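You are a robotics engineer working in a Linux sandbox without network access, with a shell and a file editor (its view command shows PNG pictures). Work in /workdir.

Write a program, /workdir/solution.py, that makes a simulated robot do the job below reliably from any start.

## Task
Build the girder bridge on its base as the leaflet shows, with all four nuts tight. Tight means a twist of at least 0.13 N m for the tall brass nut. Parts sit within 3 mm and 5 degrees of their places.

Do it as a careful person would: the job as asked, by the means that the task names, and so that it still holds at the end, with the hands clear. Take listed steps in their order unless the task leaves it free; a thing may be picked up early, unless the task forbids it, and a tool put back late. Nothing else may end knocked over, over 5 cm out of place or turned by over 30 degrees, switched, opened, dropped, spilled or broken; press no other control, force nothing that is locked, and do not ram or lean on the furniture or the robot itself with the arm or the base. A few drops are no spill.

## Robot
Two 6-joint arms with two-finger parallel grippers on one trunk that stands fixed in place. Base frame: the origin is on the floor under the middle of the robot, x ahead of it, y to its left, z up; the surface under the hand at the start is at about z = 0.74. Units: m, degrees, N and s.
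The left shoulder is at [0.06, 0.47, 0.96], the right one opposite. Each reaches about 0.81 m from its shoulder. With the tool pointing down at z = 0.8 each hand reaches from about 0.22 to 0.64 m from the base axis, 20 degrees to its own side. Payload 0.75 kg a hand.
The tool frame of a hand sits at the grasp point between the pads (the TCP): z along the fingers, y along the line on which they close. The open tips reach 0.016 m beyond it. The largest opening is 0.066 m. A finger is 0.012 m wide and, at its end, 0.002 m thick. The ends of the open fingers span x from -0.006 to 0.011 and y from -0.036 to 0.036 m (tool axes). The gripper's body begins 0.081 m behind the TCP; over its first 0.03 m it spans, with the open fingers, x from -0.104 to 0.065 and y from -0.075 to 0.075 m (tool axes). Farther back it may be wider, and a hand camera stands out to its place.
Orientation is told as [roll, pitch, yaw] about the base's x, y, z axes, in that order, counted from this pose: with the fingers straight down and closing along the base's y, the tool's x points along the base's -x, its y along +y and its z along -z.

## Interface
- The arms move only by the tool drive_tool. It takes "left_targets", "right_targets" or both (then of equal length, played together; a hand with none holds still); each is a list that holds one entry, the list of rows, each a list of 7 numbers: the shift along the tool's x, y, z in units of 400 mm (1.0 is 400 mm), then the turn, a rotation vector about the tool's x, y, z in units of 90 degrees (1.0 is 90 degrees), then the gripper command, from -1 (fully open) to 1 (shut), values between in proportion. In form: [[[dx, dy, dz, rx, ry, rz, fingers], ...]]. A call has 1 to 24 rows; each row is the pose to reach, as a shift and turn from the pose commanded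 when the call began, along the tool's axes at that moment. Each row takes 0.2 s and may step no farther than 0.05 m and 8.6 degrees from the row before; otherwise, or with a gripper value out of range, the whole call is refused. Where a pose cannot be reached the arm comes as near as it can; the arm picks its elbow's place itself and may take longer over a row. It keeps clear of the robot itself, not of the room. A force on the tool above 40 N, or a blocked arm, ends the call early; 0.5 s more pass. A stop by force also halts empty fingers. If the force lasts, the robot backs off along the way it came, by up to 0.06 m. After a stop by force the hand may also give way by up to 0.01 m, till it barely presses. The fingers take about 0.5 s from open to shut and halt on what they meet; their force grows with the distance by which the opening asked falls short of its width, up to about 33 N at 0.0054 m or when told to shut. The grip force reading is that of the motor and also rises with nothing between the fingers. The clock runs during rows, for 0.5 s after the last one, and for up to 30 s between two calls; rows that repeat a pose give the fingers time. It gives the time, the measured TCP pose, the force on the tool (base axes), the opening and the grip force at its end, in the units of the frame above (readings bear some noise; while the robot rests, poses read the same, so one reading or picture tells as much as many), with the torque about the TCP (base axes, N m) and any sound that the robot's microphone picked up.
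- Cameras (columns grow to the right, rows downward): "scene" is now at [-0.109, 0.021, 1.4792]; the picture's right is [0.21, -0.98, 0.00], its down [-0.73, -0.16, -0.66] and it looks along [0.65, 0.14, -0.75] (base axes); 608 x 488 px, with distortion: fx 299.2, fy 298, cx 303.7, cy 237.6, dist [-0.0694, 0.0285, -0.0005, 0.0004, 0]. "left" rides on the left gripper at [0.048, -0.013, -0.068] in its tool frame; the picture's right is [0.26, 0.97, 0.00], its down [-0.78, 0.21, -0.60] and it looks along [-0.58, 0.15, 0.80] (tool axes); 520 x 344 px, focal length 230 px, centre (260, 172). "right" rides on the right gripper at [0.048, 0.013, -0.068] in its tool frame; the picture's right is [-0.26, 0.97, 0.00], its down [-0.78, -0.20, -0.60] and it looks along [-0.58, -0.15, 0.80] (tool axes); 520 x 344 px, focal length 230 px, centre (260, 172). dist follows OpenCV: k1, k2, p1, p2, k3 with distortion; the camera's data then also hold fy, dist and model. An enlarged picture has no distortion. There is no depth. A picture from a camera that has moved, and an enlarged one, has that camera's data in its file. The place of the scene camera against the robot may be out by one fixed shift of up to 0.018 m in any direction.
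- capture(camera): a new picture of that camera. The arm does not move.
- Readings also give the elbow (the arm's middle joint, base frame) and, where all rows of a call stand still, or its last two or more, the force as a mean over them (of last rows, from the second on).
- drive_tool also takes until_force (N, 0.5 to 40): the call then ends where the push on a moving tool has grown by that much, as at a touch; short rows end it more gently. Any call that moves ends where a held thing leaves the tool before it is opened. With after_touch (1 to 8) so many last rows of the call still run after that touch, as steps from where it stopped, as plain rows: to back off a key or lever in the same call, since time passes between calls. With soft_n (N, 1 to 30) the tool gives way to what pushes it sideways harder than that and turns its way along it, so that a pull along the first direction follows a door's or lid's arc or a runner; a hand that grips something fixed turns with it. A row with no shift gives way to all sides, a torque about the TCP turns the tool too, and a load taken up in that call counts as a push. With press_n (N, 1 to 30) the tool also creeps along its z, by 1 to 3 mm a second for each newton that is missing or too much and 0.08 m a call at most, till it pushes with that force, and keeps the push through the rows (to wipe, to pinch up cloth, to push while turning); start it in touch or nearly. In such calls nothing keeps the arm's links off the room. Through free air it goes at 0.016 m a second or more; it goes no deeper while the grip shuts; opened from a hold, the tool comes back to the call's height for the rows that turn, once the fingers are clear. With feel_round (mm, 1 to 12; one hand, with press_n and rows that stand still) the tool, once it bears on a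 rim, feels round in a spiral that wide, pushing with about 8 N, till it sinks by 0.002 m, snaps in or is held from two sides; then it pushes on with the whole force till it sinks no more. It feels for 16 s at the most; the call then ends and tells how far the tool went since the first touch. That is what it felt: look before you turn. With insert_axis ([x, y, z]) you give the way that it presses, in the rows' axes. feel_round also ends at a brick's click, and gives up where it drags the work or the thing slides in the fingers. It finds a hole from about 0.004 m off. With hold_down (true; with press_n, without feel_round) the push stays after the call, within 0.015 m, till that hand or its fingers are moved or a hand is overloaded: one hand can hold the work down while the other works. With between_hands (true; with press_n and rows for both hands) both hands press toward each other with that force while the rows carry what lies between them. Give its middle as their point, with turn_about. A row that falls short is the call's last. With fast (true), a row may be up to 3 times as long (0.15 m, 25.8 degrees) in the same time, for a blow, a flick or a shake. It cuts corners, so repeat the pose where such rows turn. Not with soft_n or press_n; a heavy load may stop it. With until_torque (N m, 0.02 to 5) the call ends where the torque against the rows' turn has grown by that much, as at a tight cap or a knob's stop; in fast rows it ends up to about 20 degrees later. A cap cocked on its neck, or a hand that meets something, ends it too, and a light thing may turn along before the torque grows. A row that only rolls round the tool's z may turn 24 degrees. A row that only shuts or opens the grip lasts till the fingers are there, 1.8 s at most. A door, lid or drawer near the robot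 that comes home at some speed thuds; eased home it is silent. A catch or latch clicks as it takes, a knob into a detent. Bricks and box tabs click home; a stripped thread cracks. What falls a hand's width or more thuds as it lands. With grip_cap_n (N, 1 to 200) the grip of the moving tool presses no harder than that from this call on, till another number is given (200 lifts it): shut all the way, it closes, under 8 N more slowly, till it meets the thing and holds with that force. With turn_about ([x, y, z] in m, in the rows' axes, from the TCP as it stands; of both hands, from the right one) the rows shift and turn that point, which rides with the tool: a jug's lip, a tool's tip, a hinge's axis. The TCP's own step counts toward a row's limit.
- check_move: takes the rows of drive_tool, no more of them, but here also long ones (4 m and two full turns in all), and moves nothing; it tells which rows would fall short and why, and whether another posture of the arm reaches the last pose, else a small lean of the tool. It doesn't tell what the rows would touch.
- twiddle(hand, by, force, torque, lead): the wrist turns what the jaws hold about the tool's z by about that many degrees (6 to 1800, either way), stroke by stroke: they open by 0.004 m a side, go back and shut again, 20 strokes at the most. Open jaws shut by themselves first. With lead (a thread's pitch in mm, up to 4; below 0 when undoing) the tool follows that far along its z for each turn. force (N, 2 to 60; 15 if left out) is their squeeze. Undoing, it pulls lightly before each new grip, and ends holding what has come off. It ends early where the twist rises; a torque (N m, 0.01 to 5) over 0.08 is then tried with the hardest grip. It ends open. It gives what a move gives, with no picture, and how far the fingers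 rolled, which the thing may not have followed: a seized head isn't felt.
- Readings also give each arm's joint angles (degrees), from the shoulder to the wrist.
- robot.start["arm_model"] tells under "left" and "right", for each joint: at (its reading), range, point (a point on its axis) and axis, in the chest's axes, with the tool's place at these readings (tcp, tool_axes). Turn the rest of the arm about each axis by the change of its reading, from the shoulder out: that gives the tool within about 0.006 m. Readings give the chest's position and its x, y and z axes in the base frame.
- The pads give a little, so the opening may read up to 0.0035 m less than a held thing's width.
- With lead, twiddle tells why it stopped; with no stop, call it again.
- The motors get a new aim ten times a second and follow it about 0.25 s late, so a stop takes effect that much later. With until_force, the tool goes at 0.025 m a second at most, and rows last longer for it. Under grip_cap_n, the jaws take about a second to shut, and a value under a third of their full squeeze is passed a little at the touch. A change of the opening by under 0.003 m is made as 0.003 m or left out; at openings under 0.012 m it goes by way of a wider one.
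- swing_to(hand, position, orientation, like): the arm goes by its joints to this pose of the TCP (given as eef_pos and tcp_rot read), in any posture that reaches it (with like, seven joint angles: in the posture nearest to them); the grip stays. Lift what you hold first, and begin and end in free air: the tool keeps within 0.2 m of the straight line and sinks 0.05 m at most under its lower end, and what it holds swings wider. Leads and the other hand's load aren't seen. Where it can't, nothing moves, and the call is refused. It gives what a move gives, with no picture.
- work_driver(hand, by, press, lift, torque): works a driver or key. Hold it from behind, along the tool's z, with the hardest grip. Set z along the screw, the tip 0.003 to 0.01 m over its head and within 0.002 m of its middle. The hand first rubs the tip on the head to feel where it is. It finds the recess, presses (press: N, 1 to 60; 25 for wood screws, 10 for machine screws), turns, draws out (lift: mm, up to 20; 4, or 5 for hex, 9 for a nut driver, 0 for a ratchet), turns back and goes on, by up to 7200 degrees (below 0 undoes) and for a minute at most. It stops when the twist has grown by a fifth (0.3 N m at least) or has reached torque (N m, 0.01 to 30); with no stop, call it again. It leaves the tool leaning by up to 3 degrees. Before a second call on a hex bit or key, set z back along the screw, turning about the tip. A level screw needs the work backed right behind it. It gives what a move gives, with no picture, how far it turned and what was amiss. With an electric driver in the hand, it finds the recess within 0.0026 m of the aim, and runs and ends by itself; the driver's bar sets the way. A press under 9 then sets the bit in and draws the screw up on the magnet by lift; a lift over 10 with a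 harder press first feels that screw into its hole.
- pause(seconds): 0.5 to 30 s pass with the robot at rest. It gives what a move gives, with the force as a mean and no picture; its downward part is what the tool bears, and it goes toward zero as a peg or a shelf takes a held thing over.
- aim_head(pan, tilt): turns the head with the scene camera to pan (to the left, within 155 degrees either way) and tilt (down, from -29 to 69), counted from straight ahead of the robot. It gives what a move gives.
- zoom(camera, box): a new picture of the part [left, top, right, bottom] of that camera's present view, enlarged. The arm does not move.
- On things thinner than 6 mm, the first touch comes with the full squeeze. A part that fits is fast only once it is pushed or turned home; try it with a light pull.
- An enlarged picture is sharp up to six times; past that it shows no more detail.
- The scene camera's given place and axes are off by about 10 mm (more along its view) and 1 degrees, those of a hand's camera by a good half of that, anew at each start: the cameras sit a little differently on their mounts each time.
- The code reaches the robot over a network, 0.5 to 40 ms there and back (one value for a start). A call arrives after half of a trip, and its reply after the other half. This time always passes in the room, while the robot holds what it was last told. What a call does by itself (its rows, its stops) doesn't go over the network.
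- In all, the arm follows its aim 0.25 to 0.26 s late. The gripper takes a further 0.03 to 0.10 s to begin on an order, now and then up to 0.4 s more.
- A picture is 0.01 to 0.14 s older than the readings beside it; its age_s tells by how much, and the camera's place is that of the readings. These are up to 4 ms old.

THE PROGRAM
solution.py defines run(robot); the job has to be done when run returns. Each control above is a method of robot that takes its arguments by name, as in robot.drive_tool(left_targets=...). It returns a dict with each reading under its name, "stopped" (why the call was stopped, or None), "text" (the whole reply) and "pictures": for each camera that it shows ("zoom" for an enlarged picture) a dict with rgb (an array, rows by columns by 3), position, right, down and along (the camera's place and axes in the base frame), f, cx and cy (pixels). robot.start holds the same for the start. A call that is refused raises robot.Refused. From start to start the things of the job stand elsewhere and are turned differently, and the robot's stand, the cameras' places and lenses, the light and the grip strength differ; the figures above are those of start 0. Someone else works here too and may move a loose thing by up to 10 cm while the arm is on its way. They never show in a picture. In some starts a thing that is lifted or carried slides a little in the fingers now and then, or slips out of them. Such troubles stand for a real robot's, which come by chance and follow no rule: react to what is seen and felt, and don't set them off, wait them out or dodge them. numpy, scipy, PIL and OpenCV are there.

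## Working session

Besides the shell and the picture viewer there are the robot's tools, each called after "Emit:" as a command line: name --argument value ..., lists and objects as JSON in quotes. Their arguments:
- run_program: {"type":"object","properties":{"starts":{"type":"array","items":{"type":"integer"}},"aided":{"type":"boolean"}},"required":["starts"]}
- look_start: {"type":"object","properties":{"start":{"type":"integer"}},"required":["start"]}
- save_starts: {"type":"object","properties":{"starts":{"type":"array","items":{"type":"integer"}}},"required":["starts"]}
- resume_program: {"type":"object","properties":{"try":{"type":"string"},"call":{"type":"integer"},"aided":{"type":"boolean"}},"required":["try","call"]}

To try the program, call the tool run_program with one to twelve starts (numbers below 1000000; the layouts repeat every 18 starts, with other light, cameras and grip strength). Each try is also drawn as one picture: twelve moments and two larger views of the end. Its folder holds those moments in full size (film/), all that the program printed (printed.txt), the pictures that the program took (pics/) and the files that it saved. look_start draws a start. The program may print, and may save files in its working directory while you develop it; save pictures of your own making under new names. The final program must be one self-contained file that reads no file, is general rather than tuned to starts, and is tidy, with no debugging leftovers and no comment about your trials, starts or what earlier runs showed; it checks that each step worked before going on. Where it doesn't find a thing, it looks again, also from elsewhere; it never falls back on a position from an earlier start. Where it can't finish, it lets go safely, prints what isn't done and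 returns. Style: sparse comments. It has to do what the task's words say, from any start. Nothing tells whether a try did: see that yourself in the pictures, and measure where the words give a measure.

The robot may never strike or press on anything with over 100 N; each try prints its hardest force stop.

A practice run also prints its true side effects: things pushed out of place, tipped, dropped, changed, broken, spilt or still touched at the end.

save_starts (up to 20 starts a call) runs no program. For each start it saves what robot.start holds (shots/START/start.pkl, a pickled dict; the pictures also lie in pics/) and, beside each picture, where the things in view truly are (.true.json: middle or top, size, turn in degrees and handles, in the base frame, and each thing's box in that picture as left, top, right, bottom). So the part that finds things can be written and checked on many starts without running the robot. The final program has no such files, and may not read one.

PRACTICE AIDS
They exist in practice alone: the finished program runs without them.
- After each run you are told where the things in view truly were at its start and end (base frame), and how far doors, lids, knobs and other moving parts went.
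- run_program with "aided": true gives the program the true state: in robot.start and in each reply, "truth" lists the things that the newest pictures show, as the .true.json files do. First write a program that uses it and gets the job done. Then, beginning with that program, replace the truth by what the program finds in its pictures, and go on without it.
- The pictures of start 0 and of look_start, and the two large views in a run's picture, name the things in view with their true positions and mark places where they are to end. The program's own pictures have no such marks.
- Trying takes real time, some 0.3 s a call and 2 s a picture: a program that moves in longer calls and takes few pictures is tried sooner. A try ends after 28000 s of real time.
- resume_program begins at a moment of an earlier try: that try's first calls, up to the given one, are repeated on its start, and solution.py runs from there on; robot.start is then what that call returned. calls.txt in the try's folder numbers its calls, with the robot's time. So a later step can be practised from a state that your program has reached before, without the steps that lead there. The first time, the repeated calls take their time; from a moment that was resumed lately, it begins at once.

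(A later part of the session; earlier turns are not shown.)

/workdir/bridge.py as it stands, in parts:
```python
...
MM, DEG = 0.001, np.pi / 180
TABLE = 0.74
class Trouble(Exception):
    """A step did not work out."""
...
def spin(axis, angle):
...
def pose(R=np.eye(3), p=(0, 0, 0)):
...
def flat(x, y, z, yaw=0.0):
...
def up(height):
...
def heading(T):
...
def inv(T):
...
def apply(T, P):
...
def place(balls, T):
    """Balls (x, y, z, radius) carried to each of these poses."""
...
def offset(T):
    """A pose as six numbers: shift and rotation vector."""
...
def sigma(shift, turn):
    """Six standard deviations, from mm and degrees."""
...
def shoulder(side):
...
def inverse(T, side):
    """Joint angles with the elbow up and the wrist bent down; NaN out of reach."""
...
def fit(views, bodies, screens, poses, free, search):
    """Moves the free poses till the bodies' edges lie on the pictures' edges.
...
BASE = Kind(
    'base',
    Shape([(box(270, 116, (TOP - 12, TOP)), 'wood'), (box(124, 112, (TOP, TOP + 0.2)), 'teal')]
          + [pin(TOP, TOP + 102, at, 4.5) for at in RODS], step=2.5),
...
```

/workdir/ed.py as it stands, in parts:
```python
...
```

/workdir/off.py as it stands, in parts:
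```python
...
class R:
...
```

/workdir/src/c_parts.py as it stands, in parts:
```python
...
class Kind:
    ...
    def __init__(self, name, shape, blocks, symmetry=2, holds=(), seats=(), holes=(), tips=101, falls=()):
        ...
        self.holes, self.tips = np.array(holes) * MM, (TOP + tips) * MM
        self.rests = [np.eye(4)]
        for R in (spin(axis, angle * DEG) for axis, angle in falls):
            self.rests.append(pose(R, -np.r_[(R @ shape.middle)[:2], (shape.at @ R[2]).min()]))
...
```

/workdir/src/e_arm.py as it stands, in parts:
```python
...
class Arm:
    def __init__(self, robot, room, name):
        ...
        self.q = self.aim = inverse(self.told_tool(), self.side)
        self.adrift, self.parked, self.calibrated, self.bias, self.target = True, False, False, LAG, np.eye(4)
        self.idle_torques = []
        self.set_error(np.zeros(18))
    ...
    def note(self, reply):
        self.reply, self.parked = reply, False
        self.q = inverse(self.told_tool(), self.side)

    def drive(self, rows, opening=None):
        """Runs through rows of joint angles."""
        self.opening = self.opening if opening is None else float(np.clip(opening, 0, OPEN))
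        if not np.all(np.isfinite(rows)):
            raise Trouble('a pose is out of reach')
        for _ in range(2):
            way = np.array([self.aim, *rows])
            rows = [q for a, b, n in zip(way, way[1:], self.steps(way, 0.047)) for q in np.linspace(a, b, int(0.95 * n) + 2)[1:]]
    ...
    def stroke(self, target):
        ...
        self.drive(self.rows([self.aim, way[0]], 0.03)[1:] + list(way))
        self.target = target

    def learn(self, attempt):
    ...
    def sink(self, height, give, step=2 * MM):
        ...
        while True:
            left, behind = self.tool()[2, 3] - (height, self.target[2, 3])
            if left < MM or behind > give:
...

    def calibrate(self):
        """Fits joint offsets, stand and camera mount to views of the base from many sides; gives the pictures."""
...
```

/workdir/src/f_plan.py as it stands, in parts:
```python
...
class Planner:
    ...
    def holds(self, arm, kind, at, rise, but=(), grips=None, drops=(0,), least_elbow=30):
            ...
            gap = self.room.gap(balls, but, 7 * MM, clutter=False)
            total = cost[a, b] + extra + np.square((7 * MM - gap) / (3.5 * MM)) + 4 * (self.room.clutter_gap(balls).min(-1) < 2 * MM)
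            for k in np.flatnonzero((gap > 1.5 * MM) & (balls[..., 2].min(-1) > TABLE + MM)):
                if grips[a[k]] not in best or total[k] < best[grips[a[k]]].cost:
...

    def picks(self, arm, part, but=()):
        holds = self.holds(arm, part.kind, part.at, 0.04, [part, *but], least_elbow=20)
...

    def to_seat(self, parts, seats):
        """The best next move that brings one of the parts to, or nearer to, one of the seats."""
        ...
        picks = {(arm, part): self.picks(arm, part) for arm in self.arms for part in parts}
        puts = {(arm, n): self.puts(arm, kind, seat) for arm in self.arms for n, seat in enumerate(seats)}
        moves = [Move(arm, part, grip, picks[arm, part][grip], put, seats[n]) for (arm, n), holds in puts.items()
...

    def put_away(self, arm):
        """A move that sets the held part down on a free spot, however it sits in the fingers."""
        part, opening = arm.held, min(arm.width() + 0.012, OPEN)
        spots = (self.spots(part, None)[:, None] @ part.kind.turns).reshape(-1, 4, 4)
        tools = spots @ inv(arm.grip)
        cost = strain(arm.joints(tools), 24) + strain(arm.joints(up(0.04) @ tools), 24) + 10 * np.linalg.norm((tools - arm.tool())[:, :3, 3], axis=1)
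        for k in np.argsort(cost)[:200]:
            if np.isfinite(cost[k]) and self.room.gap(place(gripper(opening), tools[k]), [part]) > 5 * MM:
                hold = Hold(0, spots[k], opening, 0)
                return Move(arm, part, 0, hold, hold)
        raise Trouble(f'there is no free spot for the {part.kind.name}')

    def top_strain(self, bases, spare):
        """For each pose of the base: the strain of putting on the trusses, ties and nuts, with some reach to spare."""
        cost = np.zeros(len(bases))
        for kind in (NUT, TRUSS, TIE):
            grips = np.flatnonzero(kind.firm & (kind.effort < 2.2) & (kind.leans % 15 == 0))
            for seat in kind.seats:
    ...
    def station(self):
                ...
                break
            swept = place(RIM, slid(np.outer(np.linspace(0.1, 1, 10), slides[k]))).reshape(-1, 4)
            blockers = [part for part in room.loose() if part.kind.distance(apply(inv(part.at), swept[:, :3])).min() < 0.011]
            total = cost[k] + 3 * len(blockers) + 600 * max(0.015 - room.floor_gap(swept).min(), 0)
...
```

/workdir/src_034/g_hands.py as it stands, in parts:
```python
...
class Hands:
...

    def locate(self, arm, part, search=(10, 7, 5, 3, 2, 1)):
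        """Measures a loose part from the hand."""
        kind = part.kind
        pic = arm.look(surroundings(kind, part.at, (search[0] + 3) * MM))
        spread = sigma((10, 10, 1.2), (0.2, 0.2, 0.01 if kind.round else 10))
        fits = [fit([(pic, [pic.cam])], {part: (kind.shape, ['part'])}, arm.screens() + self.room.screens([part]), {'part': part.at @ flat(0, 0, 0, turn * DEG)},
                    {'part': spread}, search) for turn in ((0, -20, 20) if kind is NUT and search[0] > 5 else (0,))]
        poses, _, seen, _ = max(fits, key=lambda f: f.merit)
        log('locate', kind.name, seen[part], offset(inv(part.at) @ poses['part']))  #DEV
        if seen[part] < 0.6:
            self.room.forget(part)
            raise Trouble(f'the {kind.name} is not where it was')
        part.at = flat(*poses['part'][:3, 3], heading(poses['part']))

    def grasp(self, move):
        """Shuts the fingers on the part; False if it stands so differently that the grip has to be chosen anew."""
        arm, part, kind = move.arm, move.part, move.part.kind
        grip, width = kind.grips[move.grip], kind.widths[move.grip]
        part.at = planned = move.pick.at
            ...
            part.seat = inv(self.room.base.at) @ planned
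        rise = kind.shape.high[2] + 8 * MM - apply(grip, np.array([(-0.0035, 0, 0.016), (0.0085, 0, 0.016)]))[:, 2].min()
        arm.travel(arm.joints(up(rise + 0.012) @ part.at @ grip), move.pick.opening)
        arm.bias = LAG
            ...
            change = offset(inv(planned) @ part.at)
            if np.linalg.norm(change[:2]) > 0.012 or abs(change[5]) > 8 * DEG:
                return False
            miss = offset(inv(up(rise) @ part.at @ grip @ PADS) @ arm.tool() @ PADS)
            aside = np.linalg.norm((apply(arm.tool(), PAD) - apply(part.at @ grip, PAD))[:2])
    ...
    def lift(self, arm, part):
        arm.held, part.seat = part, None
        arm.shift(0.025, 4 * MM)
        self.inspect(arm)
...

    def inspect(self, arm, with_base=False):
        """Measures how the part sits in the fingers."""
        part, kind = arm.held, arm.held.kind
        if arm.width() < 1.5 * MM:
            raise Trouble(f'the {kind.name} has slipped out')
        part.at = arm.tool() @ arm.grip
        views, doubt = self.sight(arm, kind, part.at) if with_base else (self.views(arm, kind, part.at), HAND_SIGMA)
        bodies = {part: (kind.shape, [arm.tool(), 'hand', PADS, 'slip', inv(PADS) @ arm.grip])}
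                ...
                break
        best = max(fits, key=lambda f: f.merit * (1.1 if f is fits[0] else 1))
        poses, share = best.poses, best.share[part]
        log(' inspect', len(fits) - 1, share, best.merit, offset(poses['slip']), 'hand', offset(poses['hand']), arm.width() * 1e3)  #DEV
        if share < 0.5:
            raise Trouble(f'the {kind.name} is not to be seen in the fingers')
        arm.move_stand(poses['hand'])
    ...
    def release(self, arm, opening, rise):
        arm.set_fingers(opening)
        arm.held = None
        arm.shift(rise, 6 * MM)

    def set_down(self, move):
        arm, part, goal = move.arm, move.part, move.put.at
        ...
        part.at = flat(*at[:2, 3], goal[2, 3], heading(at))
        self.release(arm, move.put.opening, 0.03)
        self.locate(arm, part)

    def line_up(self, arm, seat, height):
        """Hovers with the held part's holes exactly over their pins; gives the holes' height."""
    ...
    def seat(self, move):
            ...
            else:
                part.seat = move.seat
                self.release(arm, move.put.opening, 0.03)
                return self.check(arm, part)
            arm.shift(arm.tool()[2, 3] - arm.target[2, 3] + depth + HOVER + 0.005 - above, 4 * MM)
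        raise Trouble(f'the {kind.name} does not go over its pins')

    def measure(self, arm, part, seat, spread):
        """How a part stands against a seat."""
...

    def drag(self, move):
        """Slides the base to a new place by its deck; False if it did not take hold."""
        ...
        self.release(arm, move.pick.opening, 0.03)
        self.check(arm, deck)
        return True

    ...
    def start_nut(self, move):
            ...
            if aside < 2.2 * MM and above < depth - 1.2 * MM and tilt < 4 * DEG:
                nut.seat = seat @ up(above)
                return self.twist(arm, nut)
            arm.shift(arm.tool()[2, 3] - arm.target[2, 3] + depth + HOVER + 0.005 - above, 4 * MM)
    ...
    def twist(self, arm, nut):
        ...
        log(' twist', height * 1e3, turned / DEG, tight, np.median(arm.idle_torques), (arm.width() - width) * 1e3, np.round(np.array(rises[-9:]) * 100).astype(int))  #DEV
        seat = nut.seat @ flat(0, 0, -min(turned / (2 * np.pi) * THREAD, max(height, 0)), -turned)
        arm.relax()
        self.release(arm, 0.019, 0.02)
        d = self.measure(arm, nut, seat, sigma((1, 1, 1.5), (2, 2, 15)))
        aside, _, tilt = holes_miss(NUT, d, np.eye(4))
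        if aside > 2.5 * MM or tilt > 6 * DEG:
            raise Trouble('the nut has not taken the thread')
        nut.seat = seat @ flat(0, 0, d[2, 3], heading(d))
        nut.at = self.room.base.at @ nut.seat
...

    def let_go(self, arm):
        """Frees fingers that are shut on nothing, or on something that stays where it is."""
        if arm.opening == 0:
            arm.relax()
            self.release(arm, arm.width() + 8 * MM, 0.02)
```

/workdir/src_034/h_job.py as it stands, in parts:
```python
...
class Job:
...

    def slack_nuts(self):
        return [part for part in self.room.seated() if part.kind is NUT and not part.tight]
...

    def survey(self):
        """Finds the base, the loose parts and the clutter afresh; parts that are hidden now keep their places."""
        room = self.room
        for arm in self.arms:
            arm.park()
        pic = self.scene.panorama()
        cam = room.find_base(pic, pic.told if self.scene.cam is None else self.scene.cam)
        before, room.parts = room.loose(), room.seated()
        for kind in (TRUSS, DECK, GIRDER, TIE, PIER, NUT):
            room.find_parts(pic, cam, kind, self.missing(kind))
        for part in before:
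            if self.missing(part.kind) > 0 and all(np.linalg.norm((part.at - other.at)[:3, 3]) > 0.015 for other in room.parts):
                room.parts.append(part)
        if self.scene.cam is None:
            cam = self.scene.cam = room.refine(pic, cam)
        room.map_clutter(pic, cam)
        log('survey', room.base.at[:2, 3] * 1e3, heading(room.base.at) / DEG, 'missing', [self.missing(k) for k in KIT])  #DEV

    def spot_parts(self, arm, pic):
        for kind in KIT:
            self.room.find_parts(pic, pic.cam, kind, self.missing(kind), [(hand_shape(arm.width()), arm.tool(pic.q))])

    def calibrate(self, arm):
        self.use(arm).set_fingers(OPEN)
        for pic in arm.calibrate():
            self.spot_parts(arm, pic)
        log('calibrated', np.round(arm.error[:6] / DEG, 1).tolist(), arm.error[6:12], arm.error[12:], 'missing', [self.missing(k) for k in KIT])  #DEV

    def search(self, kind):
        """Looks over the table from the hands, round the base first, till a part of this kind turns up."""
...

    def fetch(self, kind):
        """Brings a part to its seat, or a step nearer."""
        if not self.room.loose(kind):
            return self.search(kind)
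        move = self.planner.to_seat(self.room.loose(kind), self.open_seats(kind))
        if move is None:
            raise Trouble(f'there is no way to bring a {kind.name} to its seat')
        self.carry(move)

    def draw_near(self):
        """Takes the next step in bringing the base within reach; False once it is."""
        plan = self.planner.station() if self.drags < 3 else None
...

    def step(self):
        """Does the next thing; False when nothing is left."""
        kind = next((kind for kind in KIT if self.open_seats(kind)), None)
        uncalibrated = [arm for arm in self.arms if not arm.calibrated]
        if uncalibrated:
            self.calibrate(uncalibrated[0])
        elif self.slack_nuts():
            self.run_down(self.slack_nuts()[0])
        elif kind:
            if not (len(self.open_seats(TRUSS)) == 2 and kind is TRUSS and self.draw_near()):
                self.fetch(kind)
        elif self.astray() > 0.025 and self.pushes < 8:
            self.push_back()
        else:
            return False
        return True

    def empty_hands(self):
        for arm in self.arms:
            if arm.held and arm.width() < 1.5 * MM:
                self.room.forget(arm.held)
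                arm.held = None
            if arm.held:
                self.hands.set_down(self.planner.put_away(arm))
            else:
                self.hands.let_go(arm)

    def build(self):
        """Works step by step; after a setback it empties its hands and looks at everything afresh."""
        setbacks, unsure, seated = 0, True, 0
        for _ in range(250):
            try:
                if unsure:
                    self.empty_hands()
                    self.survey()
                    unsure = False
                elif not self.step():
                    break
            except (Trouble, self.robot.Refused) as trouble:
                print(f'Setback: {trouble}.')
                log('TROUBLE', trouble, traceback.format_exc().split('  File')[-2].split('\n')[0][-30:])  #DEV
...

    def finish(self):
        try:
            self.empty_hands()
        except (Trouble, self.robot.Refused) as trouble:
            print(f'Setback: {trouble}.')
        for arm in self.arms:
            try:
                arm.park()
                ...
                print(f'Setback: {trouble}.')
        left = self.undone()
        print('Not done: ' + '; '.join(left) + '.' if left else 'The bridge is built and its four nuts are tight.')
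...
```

```bash
cd /workdir && python - <<'E'
from ed import *
sub('c_parts.py','''        self.rests = [np.eye(4)]
''','''        self.ends = [np.eye(4)] + [pose(spin(0, np.pi), 2 * shape.middle * (0, 0, 1))] * (symmetry > 2)
        self.rests = [np.eye(4)]
''')
# ---- arm
sub('e_arm.py',"self.adrift, self.parked, self.calibrated, self.bias, self.target = True, False, False, LAG, np.eye(4)\n        self.idle_torques = []",
 "self.adrift, self.parked, self.calibrated = True, False, False\n        self.bias, self.target, self.slack, self.span, self.idle_torques = LAG, np.eye(4), 0, 0, []")
sub('e_arm.py','''        self.q = inverse(self.told_tool(), self.side)

    def drive''','''        self.q = inverse(self.told_tool(), self.side)
        if self.held:
            self.held.at = self.tool() @ self.grip
            if self.opening == 0 and (self.width() < self.span - 3 * MM or 'left the tool' in (reply['stopped'] or '')):
                lost, self.held, self.aim, self.adrift = self.held, None, self.q, True
                self.room.forget(lost)
                raise Trouble(f'the {lost.kind.name} has slipped out of the fingers')

    def drive''')
sub('e_arm.py',"        self.target = target\n","        self.target, self.slack = target, max(self.tool()[2, 3] - target[2, 3], 0)\n")
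sub('e_arm.py',"left, behind = self.tool()[2, 3] - (height, self.target[2, 3])","left, behind = self.tool()[2, 3] - (height, self.target[2, 3] + self.slack)")
# ---- planner
between('f_plan.py','    def picks(self','    def to_seat(','''    def shun(self, arm, kind, holds, end):
        """Raises the cost of holds that are like those of moves which failed at this end ('pick' or 'put')."""
        for move, (grip, hold) in product(self.failed, holds.items()):
            if move.part.kind is kind and np.linalg.norm(apply(getattr(move, end).at - hold.at, kind.shape.middle)) < 0.015:
                hold.cost += 0.7 + 2 * (move.arm is arm and kind.styles[grip] == kind.styles[move.grip])
        return holds

    def picks(self, arm, part):
        at = max(part.at @ np.array(part.kind.ends), key=lambda T: T[:3, 2] @ (shoulder(arm.side) - T[:3, 3]))
        return self.shun(arm, part.kind, self.holds(arm, part.kind, at, 0.04, [part], least_elbow=20), 'pick')

    def puts(self, arm, kind, seat, but):
        drops = (0, 0.01, 0.02, 0.03) if kind is PIER else (0.007,) if kind is NUT else (0, 0.005)
        holds = self.holds(arm, kind, self.room.base.at @ seat, entry(kind, seat) + 0.02, but, np.flatnonzero(kind.firm), drops)
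        return self.shun(arm, kind, holds, 'put')

''')
sub('f_plan.py',"puts = {(arm, n): self.puts(arm, kind, seat) for","puts = {(arm, n): self.puts(arm, kind, seat, parts[:len(parts) == 1]) for")
sub('f_plan.py','''            total = cost[a, b] + extra + np.square((7 * MM - gap) / (3.5 * MM)) + 4 * (self.room.clutter_gap(balls).min(-1) < 2 * MM)
            for k in np.flatnonzero((gap > 1.5 * MM) & (balls[..., 2].min(-1) > TABLE + MM)):''','''            clutter = self.room.clutter_gap(balls).min(-1)
            total = cost[a, b] + extra + np.square((7 * MM - gap) / (3.5 * MM)) + 4 * (clutter < 2 * MM) + (clutter < 8 * MM)
            for k in np.flatnonzero((gap > 1.5 * MM) & (clutter > -3 * MM) & ((balls[..., 2] - balls[..., 3]).min(-1) > TABLE + MM)):''')
between('f_plan.py','    def put_away(','    def top_strain(','''    def put_away(self, arm):
        """A move that sets the held part down on a free spot, however it sits in the fingers; upright if it can."""
        part, opening = arm.held, min(arm.width() + 0.012, OPEN)
        places = self.spots(part, None)[:, None] @ flat(0, 0, 0, np.arange(0, 2 * np.pi, np.pi / len(part.kind.turns[::3]) / 2 ** (len(part.kind.turns) > 2)))
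        for rest, end in product(part.kind.rests, part.kind.ends):
            spots = places.reshape(-1, 4, 4) @ rest @ end
            tools = spots @ inv(arm.grip)
            cost = strain(arm.joints(tools), 24) + strain(arm.joints(up(0.04) @ tools), 24) + 4 * (1 + tools[:, 2, 2])
            cost += 3 * np.linalg.norm(spots[:, :2, 3] - (0.36, 0.1 * arm.side), axis=1)
            for k in np.argsort(cost)[:200]:
                balls = place(gripper(opening), tools[k])
                if np.isfinite(cost[k]) and self.room.gap(balls, [part]) > 5 * MM and (balls[:, 2] - balls[:, 3]).min() > TABLE - MM:
                    hold = Hold(0, spots[k], opening, 0)
                    return Move(arm, part, 0, hold, hold)
        raise Trouble(f'there is no free spot for the {part.kind.name}')

''')
sub('f_plan.py',"flat(0, 0, 0, np.arange(0, 2 * np.pi, np.pi / len(part.kind.turns[::3]) / 2 ** (len(part.kind.turns) > 2)))","part.kind.turns[::1 + 2 * part.kind.round]")
sub('f_plan.py',"part.kind.distance(apply(inv(part.at), swept[:, :3])).min() < 0.011]","part.kind.distance(apply(inv(part.at), swept[:, :3])).min() < 0.014]")
sub('f_plan.py',"np.outer(np.linspace(0.1, 1, 10), slides[k])","np.outer(np.linspace(0.3, 1, 8) ** 2, slides[k])")
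# ---- hands
between('g_hands.py','    def locate(self','    def grasp(self','''    def locate(self, arm, part, search=(10, 7, 5, 3, 2, 1)):
        """Measures a loose part from the hand; if it is perched on something, from the head too."""
        kind, middle = part.kind, pose(p=part.middle())
        points, posture = surroundings(kind, part.at, (search[0] + 3) * MM), inv(middle) @ part.at
        pic = arm.look(points)
        views = [(pic, [pic.cam])] + ([(self.scene.look(points), [self.scene.cam])] if part.perched else [])
        twist = 0.01 if kind.round and part.at[2, 2] > 0.9 else 10
        spread = sigma(5, (6, 6, twist)) if part.perched else sigma((10, 10, 1.2), (0.2, 0.2, twist))
        fits = [fit(views, {part: (kind.shape, ['part', posture])}, arm.screens() + self.room.screens([part]),
                    {'part': middle @ flat(0, 0, 0, turn * DEG)}, {'part': spread}, search) for turn in ((0, -20, 20) if kind is NUT and search[0] > 5 else (0,))]
        poses, _, seen, _ = max(fits, key=lambda f: f.merit)
        log('locate', kind.name, seen[part], offset(inv(middle) @ poses['part']))  #DEV
        if seen[part] < 0.6:
            self.room.forget(part)
            raise Trouble(f'the {kind.name} is not where it was')
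        part.at = (poses['part'] if part.perched else flat(*poses['part'][:3, 3], heading(poses['part']))) @ posture

''')
sub('g_hands.py',"        rise = kind.shape.high[2] + 8 * MM - apply(grip, np.array([(-0.0035, 0, 0.016), (0.0085, 0, 0.016)]))[:, 2].min()\n",
 "        rise = apply(planned, kind.shape.skin)[:, 2].max() + 8 * MM - place(gripper(move.pick.opening), planned @ grip)[:, 2].min()\n")
sub('g_hands.py',"            if np.linalg.norm(change[:2]) > 0.012 or abs(change[5]) > 8 * DEG:\n                return False\n",
 "            if np.linalg.norm(change[:3]) > 0.012 or np.linalg.norm(change[3:]) > 8 * DEG:\n                return False\n")
sub('g_hands.py',"        arm.held, part.seat = part, None\n","        arm.held, arm.span = part, arm.width()\n        part.seat, part.near, part.hidden, part.perched = None, None, False, False\n")
sub('g_hands.py','''    def inspect(self, arm, with_base=False):
        """Measures how the part sits in the fingers."""
        part, kind = arm.held, arm.held.kind
        if arm.width() < 1.5 * MM:
            raise Trouble(f'the {kind.name} has slipped out')
        part.at = arm.tool() @ arm.grip
''','''    def inspect(self, arm, with_base=False):
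        """Measures how the part sits in the fingers."""
        part, kind = arm.held, arm.held.kind
''')
sub('g_hands.py',"        best = max(fits, key=lambda f: f.merit * (1.1 if f is fits[0] else 1))\n","        best = max(fits, key=lambda f: f.merit + (f is fits[0]) * (6 + 0.08 * abs(f.merit)))\n")
sub('g_hands.py',"        if share < 0.5:\n            raise Trouble(f'the {kind.name} is not to be seen in the fingers')","        if share < 0.5 and best.merit < 0:\n            raise Trouble(f'the {kind.name} is not to be seen in the fingers')")
between('g_hands.py','    def set_down(self','    def line_up(','''    def set_down(self, move, blindly=False):
        arm, part, goal = move.arm, move.part, move.put.at
        skin = part.kind.shape.skin
        arm.travel(arm.joints(up(0.022) @ goal @ inv(arm.grip)))
        arm.bias = LAG
        for attempt in range(4):
            arm.stroke(up(0.01) @ goal @ inv(arm.grip))
            if not blindly:
                self.inspect(arm)
            if np.abs(apply(part.at - goal, skin)[:, :2]).max() < 4 * MM and (part.at @ inv(goal))[2, 2] > np.cos(1.5 * DEG):
                break
            arm.learn(attempt)
        height = apply(part.at, skin)[:, 2].min() - apply(goal, skin)[:, 2].min()
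        left = arm.sink(arm.tool()[2, 3] - height - 0.5 * MM, 3 * MM)
        log(' set down', left * 1e3, offset(inv(goal) @ part.at))  #DEV
        if left > 5 * MM and not blindly:
            raise Trouble(f'the {part.kind.name} does not get down to the table')
        rests = flat(*(part.at - goal)[:2, 3], 0) @ goal
        self.release(arm, move.put.opening, 0.03)
        part.at = rests
        self.locate(arm, part)

''')
sub('g_hands.py','''        arm.set_fingers(opening)
        arm.held = None
''','''        arm.held = None
        arm.set_fingers(opening)
''')
sub('g_hands.py','''                part.seat = move.seat
                self.release(arm, move.put.opening, 0.03)
                return self.check(arm, part)
''','''                self.release(arm, move.put.opening, 0.03)
                part.at = self.room.base.at @ move.seat
                return self.check(arm, part, move.seat)
''')
between('g_hands.py','    def measure(self','    def drag(self','''    def check(self, arm, part, seat):
        """Measures a part that should be in a seat, or a nut on its rod; if it is not, it counts as loose."""
        room, kind = self.room, part.kind
        part.seat, part.near, expected = None, None, inv(room.base.at) @ part.at
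        views, doubt = self.sight(arm, kind, part.at)
        spread = sigma((1, 1, 1.5), (2, 2, 15)) if kind is NUT else sigma((1.5, 1.5, 5), (3, 3, 0.01 if kind.round else 2))
        fits = [fit(views, {part: (kind.shape, [room.base.at, 'part'])}, arm.screens() + room.screens([part]),
                    {'part': expected @ flat(0, 0, 0, turn * DEG), 'hand': np.eye(4)}, {'part': spread, 'hand': doubt}, (6, 4, 3, 2, 1, 0.6))
                for turn in ((0, -20, 20) if kind is NUT else (0,))]
        poses, _, seen, _ = max(fits, key=lambda f: f.merit)
        log(' check', seen[part], offset(inv(seat) @ poses['part']))  #DEV
        if seen[part] < 0.55:
            room.forget(part)
            raise Trouble(f'the {kind.name} is not to be seen in its place')
        aside, above, tilt = holes_miss(kind, poses['part'], seat)
        part.at = room.base.at @ poses['part']
        part.hidden = part.perched = aside > 2.5 * MM or abs(above) > (11 if kind is NUT else 3.2) * MM or tilt > (6 if kind is NUT else 3.5) * DEG
        if part.perched:
            raise Trouble(f'the {kind.name} does not sit right')
        part.seat = flat(*seat[:2, 3], poses['part'][2, 3], heading(poses['part'])) if kind is NUT else seat
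        part.at = room.base.at @ part.seat

''')
sub('g_hands.py',"        self.check(arm, deck)\n","        self.check(arm, deck, deck.seat)\n")
between('g_hands.py',"        seat = nut.seat @ flat(0, 0, -min(turned","    def let_go(",'''        seat = nut.seat @ flat(0, 0, -min(turned / (2 * np.pi) * THREAD, max(height, 0)), -turned)
        arm.relax()
        self.release(arm, 0.019, 0.02)
        nut.at = self.room.base.at @ seat
        self.check(arm, nut, seat @ up(-height))
        nut.tight = tight and nut.seat[2, 3] < NUT.seats[0][2, 3] + 2.5 * MM

''')
sub('g_hands.py',"        if arm.opening == 0:\n","        if arm.opening == 0 and not arm.held:\n")
sub('g_hands.py',"                nut.seat = seat @ up(above)\n","                nut.seat, arm.held = seat @ up(above), None\n")
# ---- job
between('h_job.py','    def survey(self','    def calibrate(','''    def survey(self):
        """Finds the base, the loose parts and the clutter afresh; parts that are out of sight keep their places."""
        room, first = self.room, self.scene.cam is None
        for arm in self.arms:
            arm.park()
        pic = self.scene.panorama()
        cam = room.find_base(pic, pic.told if first else self.scene.cam)
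        before = [part for part in room.loose() if not (part.hidden or any(part is arm.held for arm in self.arms))]
        in_hand = [kind for kind in KIT if self.missing(kind) and not first]
        room.parts = [part for part in room.parts if part not in before]
        for kind in in_hand:
            for seat in self.open_seats(kind) if kind is self.due() else ():
                room.find_on_pins(pic, cam, kind, seat)
        for kind in (TRUSS, DECK, GIRDER, TIE, PIER, NUT):
            room.find_parts(pic, cam, kind, self.missing(kind), fallen=not first)
        for part in before:
            if self.missing(part.kind) > 0 and all(np.linalg.norm(part.middle() - other.middle()) > 0.015 for other in room.parts):
                room.parts.append(part)
        if first:
            cam = self.scene.cam = room.refine(pic, cam)
        room.map_clutter(pic, cam)
        log('survey', room.base.at[:2, 3] * 1e3, heading(room.base.at) / DEG, 'missing', [self.missing(k) for k in KIT])  #DEV

    def spot_parts(self, arm, pic, fallen=False):
        for kind in KIT:
            for part in self.room.find_parts(pic, pic.cam, kind, self.missing(kind), [(hand_shape(arm.width()), arm.tool(pic.q))], fallen):
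                part.hidden = True

''')
sub('h_job.py','''        in_hand = [kind for kind in KIT if self.missing(kind) and not first]
        room.parts = [part for part in room.parts if part not in before]
        for kind in in_hand:
            for seat in self.open_seats(kind) if kind is self.due() else ():
                room.find_on_pins(pic, cam, kind, seat)
''','''        room.parts, due = [part for part in room.parts if part not in before], self.due()
        for seat in self.open_seats(due) if due and not first else ():
            if self.missing(due):
                room.find_on_pins(pic, cam, due, seat)
''')
sub('h_job.py','''    def slack_nuts(self):''','''    def due(self):
        return next((kind for kind in KIT if self.open_seats(kind)), None)

    def slack_nuts(self):''')
between('h_job.py','    def search(self','    def fetch(self','''    def visit(self, spot, distances=(0.24, 0.32)):
        """Brings a hand's camera to where it sees a spot; gives that arm, if any can."""
        offers = [(strain(q), arm, q) for arm in self.arms for q in arm.viewpoints([spot], distances, (10, 30, 50))]
        if offers:
            _, arm, q = min(offers, key=lambda offer: offer[0])
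            self.use(arm).travel(q, OPEN)
            arm.drive([arm.aim])
            return arm

    def search(self, kind):
        """Looks over the table from the hands, round the base first, till a part of this kind turns up."""
        around = [(0.1, -0.1), (0.1, 0.1), (0, -0.22), (0, 0.22), (-0.13, -0.1), (-0.13, 0.1), (0.15, 0.35), (-0.12, 0.35), (-0.12, -0.33)]
        for x, y in around:
            arm = self.visit(self.room.base.at[:3, 3] + (x, y, 0))
            if arm:
                self.spot_parts(arm, arm.look(), True)
                if self.room.loose(kind):
                    return
        raise Trouble(f'no {kind.name} is to be found')

    def verify(self, part):
        """Has a close look at a part that seems to have fallen into a seat."""
        seat, part.near = part.near, None
        arm = self.visit(part.middle(), (0.16, 0.22, 0.3))
        if arm:
            self.hands.check(arm, part, seat)

    def carry(self, move):
        log(describe(move))  #DEV
        self.use(move.arm)
        self.planner.failed.append(move)
        if self.hands.grasp(move):
            self.hands.lift(move.arm, move.part)
            if move.seat is None:
                self.hands.set_down(move)
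            elif move.part.kind is NUT:
                self.hands.start_nut(move)
            else:
                self.hands.seat(move)
        self.planner.failed.pop()

''')
between('h_job.py','    def step(self','    def finish(self','''    def step(self):
        """Does the next thing; False when nothing is left."""
        kind = self.due()
        uncalibrated = [arm for arm in self.arms if not arm.calibrated]
        doubtful = [part for part in self.room.loose() if part.near is not None]
        if uncalibrated:
            self.calibrate(uncalibrated[0])
        elif doubtful:
            self.verify(doubtful[0])
        elif self.slack_nuts():
            self.run_down(self.slack_nuts()[0])
        elif kind:
            if not (len(self.open_seats(TRUSS)) == 2 and kind is TRUSS and self.draw_near()):
                self.fetch(kind)
        elif self.astray() > 0.025 and self.pushes < 8:
            self.push_back()
        else:
            return False
        return True

    def empty_hands(self, blindly):
        for arm in self.arms:
            if arm.held:
                self.hands.set_down(self.planner.put_away(self.use(arm)), blindly)

    def recover(self, setbacks):
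        for arm in self.arms:
            self.hands.let_go(arm)
        self.survey()
        self.empty_hands(setbacks > 1)

    def build(self):
        """Works step by step; after a setback it looks at everything afresh and empties its hands."""
        setbacks, unsure, seated = 0, True, 0
        for _ in range(250):
            try:
                if unsure:
                    self.recover(setbacks)
                    unsure = False
                elif not self.step():
                    break
            except Exception as trouble:
                print(f'Setback: {trouble}.')
                log('TROUBLE', trouble, traceback.format_exc().split('  File')[-2].split('\\n')[0][-30:] if isinstance(trouble, Trouble) else traceback.format_exc())  #DEV
                setbacks, unsure = setbacks + 1, True
            if len(self.room.seated()) > seated:
                setbacks, seated = 0, len(self.room.seated())
            save(self)  #DEV
            if setbacks > 9:
                break

''')
between('h_job.py','    def finish(self','        left = self.undone()','''    def finish(self):
        for action in [lambda arm=arm: self.hands.let_go(arm) for arm in self.arms] + [lambda: self.empty_hands(True)] + [arm.park for arm in self.arms]:
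            try:
                action()
            except Exception as trouble:
                print(f'Setback: {trouble}.')
''')
E
./build.sh && grep -n 'measure(' src/*.py; cat t21.py | head -40
```

```text
from t18 import *
for s in map(int,sys.argv[1:]):
    room,arms=setup(s); P=Planner(room,arms); print('==',s,room.base.at[:2,3],round(heading(room.base.at)/DEG),len(room.parts))
    for k in KIT[:3]:
        for p,st in zip(room.loose(k),k.seats): p.seat=st
    room.set_base(room.base.at)
    for it in range(4):
        t=time.time(); pl=P.station()
        if pl is None: break
        m,b,z=pl; print('  ST',show(m),round(heading(m.put.at@inv(m.pick.at))/DEG),[p.kind.name for p in b],round(time.time()-t,1))
        if b:
            ms=[P.aside(p,avoid=z) for p in b]
            if not any(ms): print('  stuck'); break
            m=min(filter(None,ms),key=lambda m:m.cost); print('    ',show(m)); m.part.at=m.put.at
        else: room.set_base(m.put.at@inv(m.pick.at)@room.base.at); print('  strain',P.top_strain(room.base.at[None],.004))
```

```bash
cd /workdir && python - <<'E'
from ed import *
sub('g_hands.py',"self.check(arm, nut, seat @ up(-height))","self.check(arm, nut, flat(*seat[:2, 3], NUT.seats[0][2, 3]))")
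sub('g_hands.py',"        part.seat, part.near, expected = None, None, inv(room.base.at) @ part.at\n","        second_look, expected = part.near is not None, inv(room.base.at) @ part.at\n        part.seat = part.near = None\n")
sub('g_hands.py',"        if part.perched:\n            raise Trouble(f'the {kind.name} does not sit right')","        if part.perched:\n            part.near = None if second_look else seat\n            raise Trouble(f'the {kind.name} does not sit right')")
sub('h_job.py','''        seat, part.near = part.near, None
        arm = self.visit(part.middle(), (0.16, 0.22, 0.3))
        if arm:
            self.hands.check(arm, part, seat)
''','''        arm = self.visit(part.middle(), (0.16, 0.22, 0.3))
        if arm:
            self.hands.check(arm, part, part.near)
        part.near = None
''')
between('h_job.py','    def fetch(self','    def draw_near(','''    def fetch(self, kind):
        """Brings a part to its seat, or a step nearer; what lies on the base goes first."""
        parts = [part for part in self.room.loose() if self.room.support(part.middle()) > TABLE][:1] or self.room.loose(kind)
        if not parts:
            return self.search(kind)
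        move = self.planner.to_seat(parts, self.open_seats(kind)) if parts[0].kind is kind else self.planner.aside(parts[0])
        if move is None:
            raise Trouble(f'there is no way to move a {parts[0].kind.name} on')
        self.carry(move)

''')
E
./build.sh; cat > t33.py <<'E'
from off import *
import glob
NM={'bridge base':BASE,'cream pier':PIER,'green cross girder':GIRDER,'blue bridge deck':DECK,'red side truss':TRUSS,'yellow top tie':TIE,'tall brass nut':NUT}
def setup(s):
    r=R(); r.start=pickle.load(open(f'shots/{s}/start.pkl','rb')); job=Job(r); room=job.room
    ts=[t for f in glob.glob(f'shots/{s}/pics/*.true.json') for t in json.load(open(f))['things'] if t['name'] in NM]
    seen=set()
    for t in ts:
        if tuple(t['centre']) in seen: continue
        seen.add(tuple(t['centre'])); k=NM[t['name']]; p=Part(k,flat(*t['centre'][:2],TABLE,t['yaw']*DEG))
        if k is BASE: room.base=p
        else: room.parts.append(p)
    X,Y,Z=np.meshgrid(*[np.arange(a,b,CELL) for a,b in AREA.T],LAYERS,indexing='ij'); b=room.base.at[:3,3]
    solid=((X>b[0]+0.15+0.47*np.maximum(Z-.02,0))&(np.abs(Y-b[1])<0.21)&(Z<0.26))|((np.abs(X-0.44)<0.09)&(np.abs(Y-b[1]+0.23)<0.015)&(Z<0.04))|((np.abs(X-0.45)<0.1)&(np.abs(Y-b[1]-0.45)<0.015)&(Z<0.04))
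    room.clutter=np.float32(ndimage.distance_transform_edt(~solid,sampling=(CELL,CELL,LAYERS[1]))); room.floor=room.clutter[...,0]
    room.safe=ConvexHull(np.vstack([apply(t.at,t.kind.shape.corners*(0.9,1,1))[:,:2] for t in room.things()])).equations
    for a in job.arms: a.calibrated=True
    out=[]
    def carry(m):
        out.append(f"{m.part.kind.name[:2]}{'' if m.seat is not None else '~'}{m.arm.name[0]}{m.part.kind.leans[m.grip]:.0f}"+(f'({m.cost:.0f})' if m.cost>6 and m.seat is not None or m.pick.cost>3 else ''))
        m.part.at=m.put.at; m.part.seat=m.seat; m.part.tight=True
    def drag(m):
        d=(m.put.at-m.pick.at)[:2,3]*1e3; out.append(f'DRAG({d[0]:.0f},{d[1]:.0f})'); room.set_base(m.put.at@inv(m.pick.at)@room.base.at); return True
    def push(arm,touch,goal):
        d=(goal-room.base.at)[:2,3]*1e3; out.append(f'PUSH({d[0]:.0f},{d[1]:.0f})'); room.set_base(goal)
    def search(kind): raise Trouble('-')
    job.carry=carry; job.hands.drag=drag; job.hands.push=push; job.use=lambda a:a; job.survey=lambda:0; job.search=search
    return job,out
bridge.log=lambda *a:0
if __name__=='__main__':
  for s in map(int,sys.argv[1:]):
    job,out=setup(s); t=time.time(); b=job.room.base.at[:2,3]*1e3
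    try:
        for n in range(60):
            if not job.step(): break
    except Trouble as e: out.append(str(e).upper())
    print(s,b.round().astype(int),' '.join(out),f'{time.time()-t:.0f}s',flush=True)
E
(python t33.py 0 2 4 6 8 10 12 14 16 > /tmp/a.txt &  python t33.py 1 3 5 7 9 11 13 15 17 > /tmp/b.txt; wait); sort -n /tmp/a.txt /tmp/b.txt
```

```text
0 [528 -25] pil-8 pil-22 pil-45 pi~l-22 pir-15 gil-15 gi~l0 gir-22 der-22 DRAG(-80,20) trr-8 trr-22 til0 til-8 til30 ti~l30 tir0 nur0 nur0(6) - 7s
1 [ 543 -115] pil-22 pil-38 pi~l-15 pir0 pi~l-8 pir-8 gil-45 gi~l-15 gir-8 der-15 DRAG(-110,-60) trr0 trr0 til45 ti~l-8 tir0 ti~l8 tir-8 ti~l-15 tir0 nur0 nu~r-15 nur0 - 11s
2 [530   3] pil0 pil-15 pil-45 pi~l0 pir-22 gil-8 gi~l8 gir-22 de~l0 del30 DRAG(-90,-10) trr-8 trr-22 til0 til-8 til-38 ti~l0 tir0 nu~r-15 nur0 nu~r-15 nur0 - 9s
3 [ 519 -295] pir-15 pir-15 pir-38 pi~l-38 pir-8 gir-15 gi~l-38 gir0 der8 trr0 trr0 tir0 tir0 tir-8 ti~l0 tir0 nur0 nu~r-55(16) nur0 - 7s
4 [526 -85] pil-15 pil-30 pi~l-22 pir0 pi~l0 pir-8 gir0 gil30 der-15 DRAG(-100,40) trr0 trr15 til0 til22 ti~l0 tir0 ti~l0 tir0 nu~r-30 nur0 nu~r-30 nur0 - 10s
5 [528 -25] pil-8 pil-22 pir-45 pil-45 gil-15 gi~l22 gir-22 der-22 DRAG(-90,20) trr-8 trl-22 til0 til-8 til30 ti~l-15 tir0 nur0 nur0 - 6s
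6 [528  75] pil0 pil-8 pil-30 pil-45 gil0 gil38 del-15 DRAG(-100,-60) trl-8 trl-22 til0 til0 til22 til45 nur0 nu~r-15 nur0 - 5s
7 [565 -80] pir-8 pil-22 pil-38 pi~r-55 pir-15 gi~l-15 gir-8 gi~l-30 gil-38 der22 ti~l0 tr~l-38 DRAG(-150,30) trr0 trl-30 til0 til15 ti~l-30 tir-30 ti~l-8 tir-38 nur0 nu~r-45 nur0 - 11s
8 [528 -25] pil-8 pil-22 pil-45 THERE IS NO WAY TO MOVE A PIER ON 2s
9 [522 -67] pil-15 pil-30 pi~l0 pir0 pi~l-22 pir-8 gil-22 gi~l0 gir-30 der-15 ti~l0 DRAG(-80,60) trr-8 trr22 til0 til-8 til-30 ti~l-15 tir0 nur0 nu~r-45 nur0 - 11s
10 [564  68] pil0 pil-15 pil38 pi~l0 pir-38 gil-8 gi~l-38 gir-45(6) del-30 tr~l-8 DRAG(-140,-50) trl0 trl-15 til0 til0 til15 til-45 nu~l-45 nul0 nu~r-45 nur0 - 11s
11 [528  25] pil0 pil-15 pir-30 pi~l-55 pir-15 gil-8 gi~l0 gir-15 del-30 DRAG(-90,-20) trl-8 trl-22 til0 til-8 til22 ti~l0 tir0 nu~r-15 nur0 nu~r-15 nur0 - 8s
12 [546 -87] pil-22 pir-38 pil38 pi~l0 pir0 gil-38 gi~l0 gir-15 der-15 DRAG(-100,80) trr-8 trr-22 til0 til-8 til30 ti~l45 tir0 nur0 nur0 - 9s
13 [518  25] pil0 pil-15 pil-38 THERE IS NO WAY TO MOVE A PIER ON 2s
14 [574  43] pil-8 pil-22 pil-45 pi~l0 pir-38 gil-15 gi~l0 gir-30 del-38 DRAG(-140,-50) trr-8 trl-22 til0 til-8 til30 ti~l8 tir0 nur0 nur0 - 6s
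15 [ 529 -224] pir-38 pil-45 pi~l0 pir0 pi~l8 pir0 gir-15 gir-45 der0 DRAG(-60,-20) trr0 trr0 tir0 ti~l-22 tir0 ti~l0 tir0 ti~l0 tir0 nur0 nu~r-30 nur0 - 13s
16 [578  25] pil-8 pil-22 pil-45 pi~l0 pir-30 gil-15 gi~l-45 gir-38 del-45(6) THE BASE CANNOT BE BROUGHT WITHIN REACH 7s
17 [532 -69] pil-15 pil-30 pi~l0 pir-15 pi~l-38 pir-8 gil-22 gi~l0 gir-22 der-15 DRAG(-110,50) trr0 trr-15 til0 til-8 til30 ti~l0 tir0 nur0 nu~r-30 nur0 - 8s
```

```bash
cd /workdir && cat > t34.py <<'E'
from t33 import *
for s in (8,13):
    job,out=setup(s); room=job.room; b0=room.base.at
    for p in room.loose(PIER):
        if not any(job.planner.picks(a,p) for a in job.arms):
            print(s,b0[:2,3]*1e3,heading(b0)/DEG,'pier',p.at[:2,3]*1e3,'in base',apply(inv(b0),p.at[:3,3])*1e3)
            for dx in (0,-0.02):
              row=[]
              for dy in np.arange(-0.05,0.051,0.01):
                room.set_base(flat(dx,dy,0)@b0)
                c=[(h.cost+PIER.effort[g],a.name[0],PIER.leans[g]) for a in job.arms for g,h in job.planner.picks(a,p).items()]
                row.append('%.0f%s%.0f'%min(c) if c else '-')
              print('  ',dx,row)
            room.set_base(b0)
job,out=setup(16); room=job.room
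for k in KIT[:3]:
    for p,st in zip(room.loose(k),k.seats): p.seat=st
room.set_base(room.base.at); deck=room.seated()[-1]; deck=[p for p in room.parts if p.kind is DECK][0]
for a in job.arms: print([(DECK.leans[g],round(h.cost,1)) for g,h in job.planner.picks(a,deck).items()])
print([(p.kind.name,p.at[:2,3]*1e3) for p in room.loose(TRUSS)])
E
python t34.py
```

```text
8 [528. -25.] -90.0 pier [615.  53.] in base [-78.  87.   0.]
   0 ['2l-38', '2l-38', '3l-45', '4l-45', '6l45', '-', '-', '-', '9l-55', '8l-55', '3l-30']
   -0.02 ['2l-38', '2l-38', '2l-38', '3l38', '3l-45', '3l45', '9l-55', '12l-62', '-', '4l-30', '2l-30']
13 [518.  25.] -91.0 pier [619.  66.] in base [-42.8 100.3   0. ]
   0 ['3l38', '4l-45', '6l45', '-', '-', '-', '2l-30', '1l-30', '1l-30', '1l-30', '1l-30']
   -0.02 ['3l38', '3l45', '4l-30', '3l-30', '3l-30', '3l30', '1l-30', '1l-30', '1l-30', '1l-30', '1l-30']
[]
[]
[('truss', array([393.,  17.])), ('truss', array([344.,  -2.]))]
```

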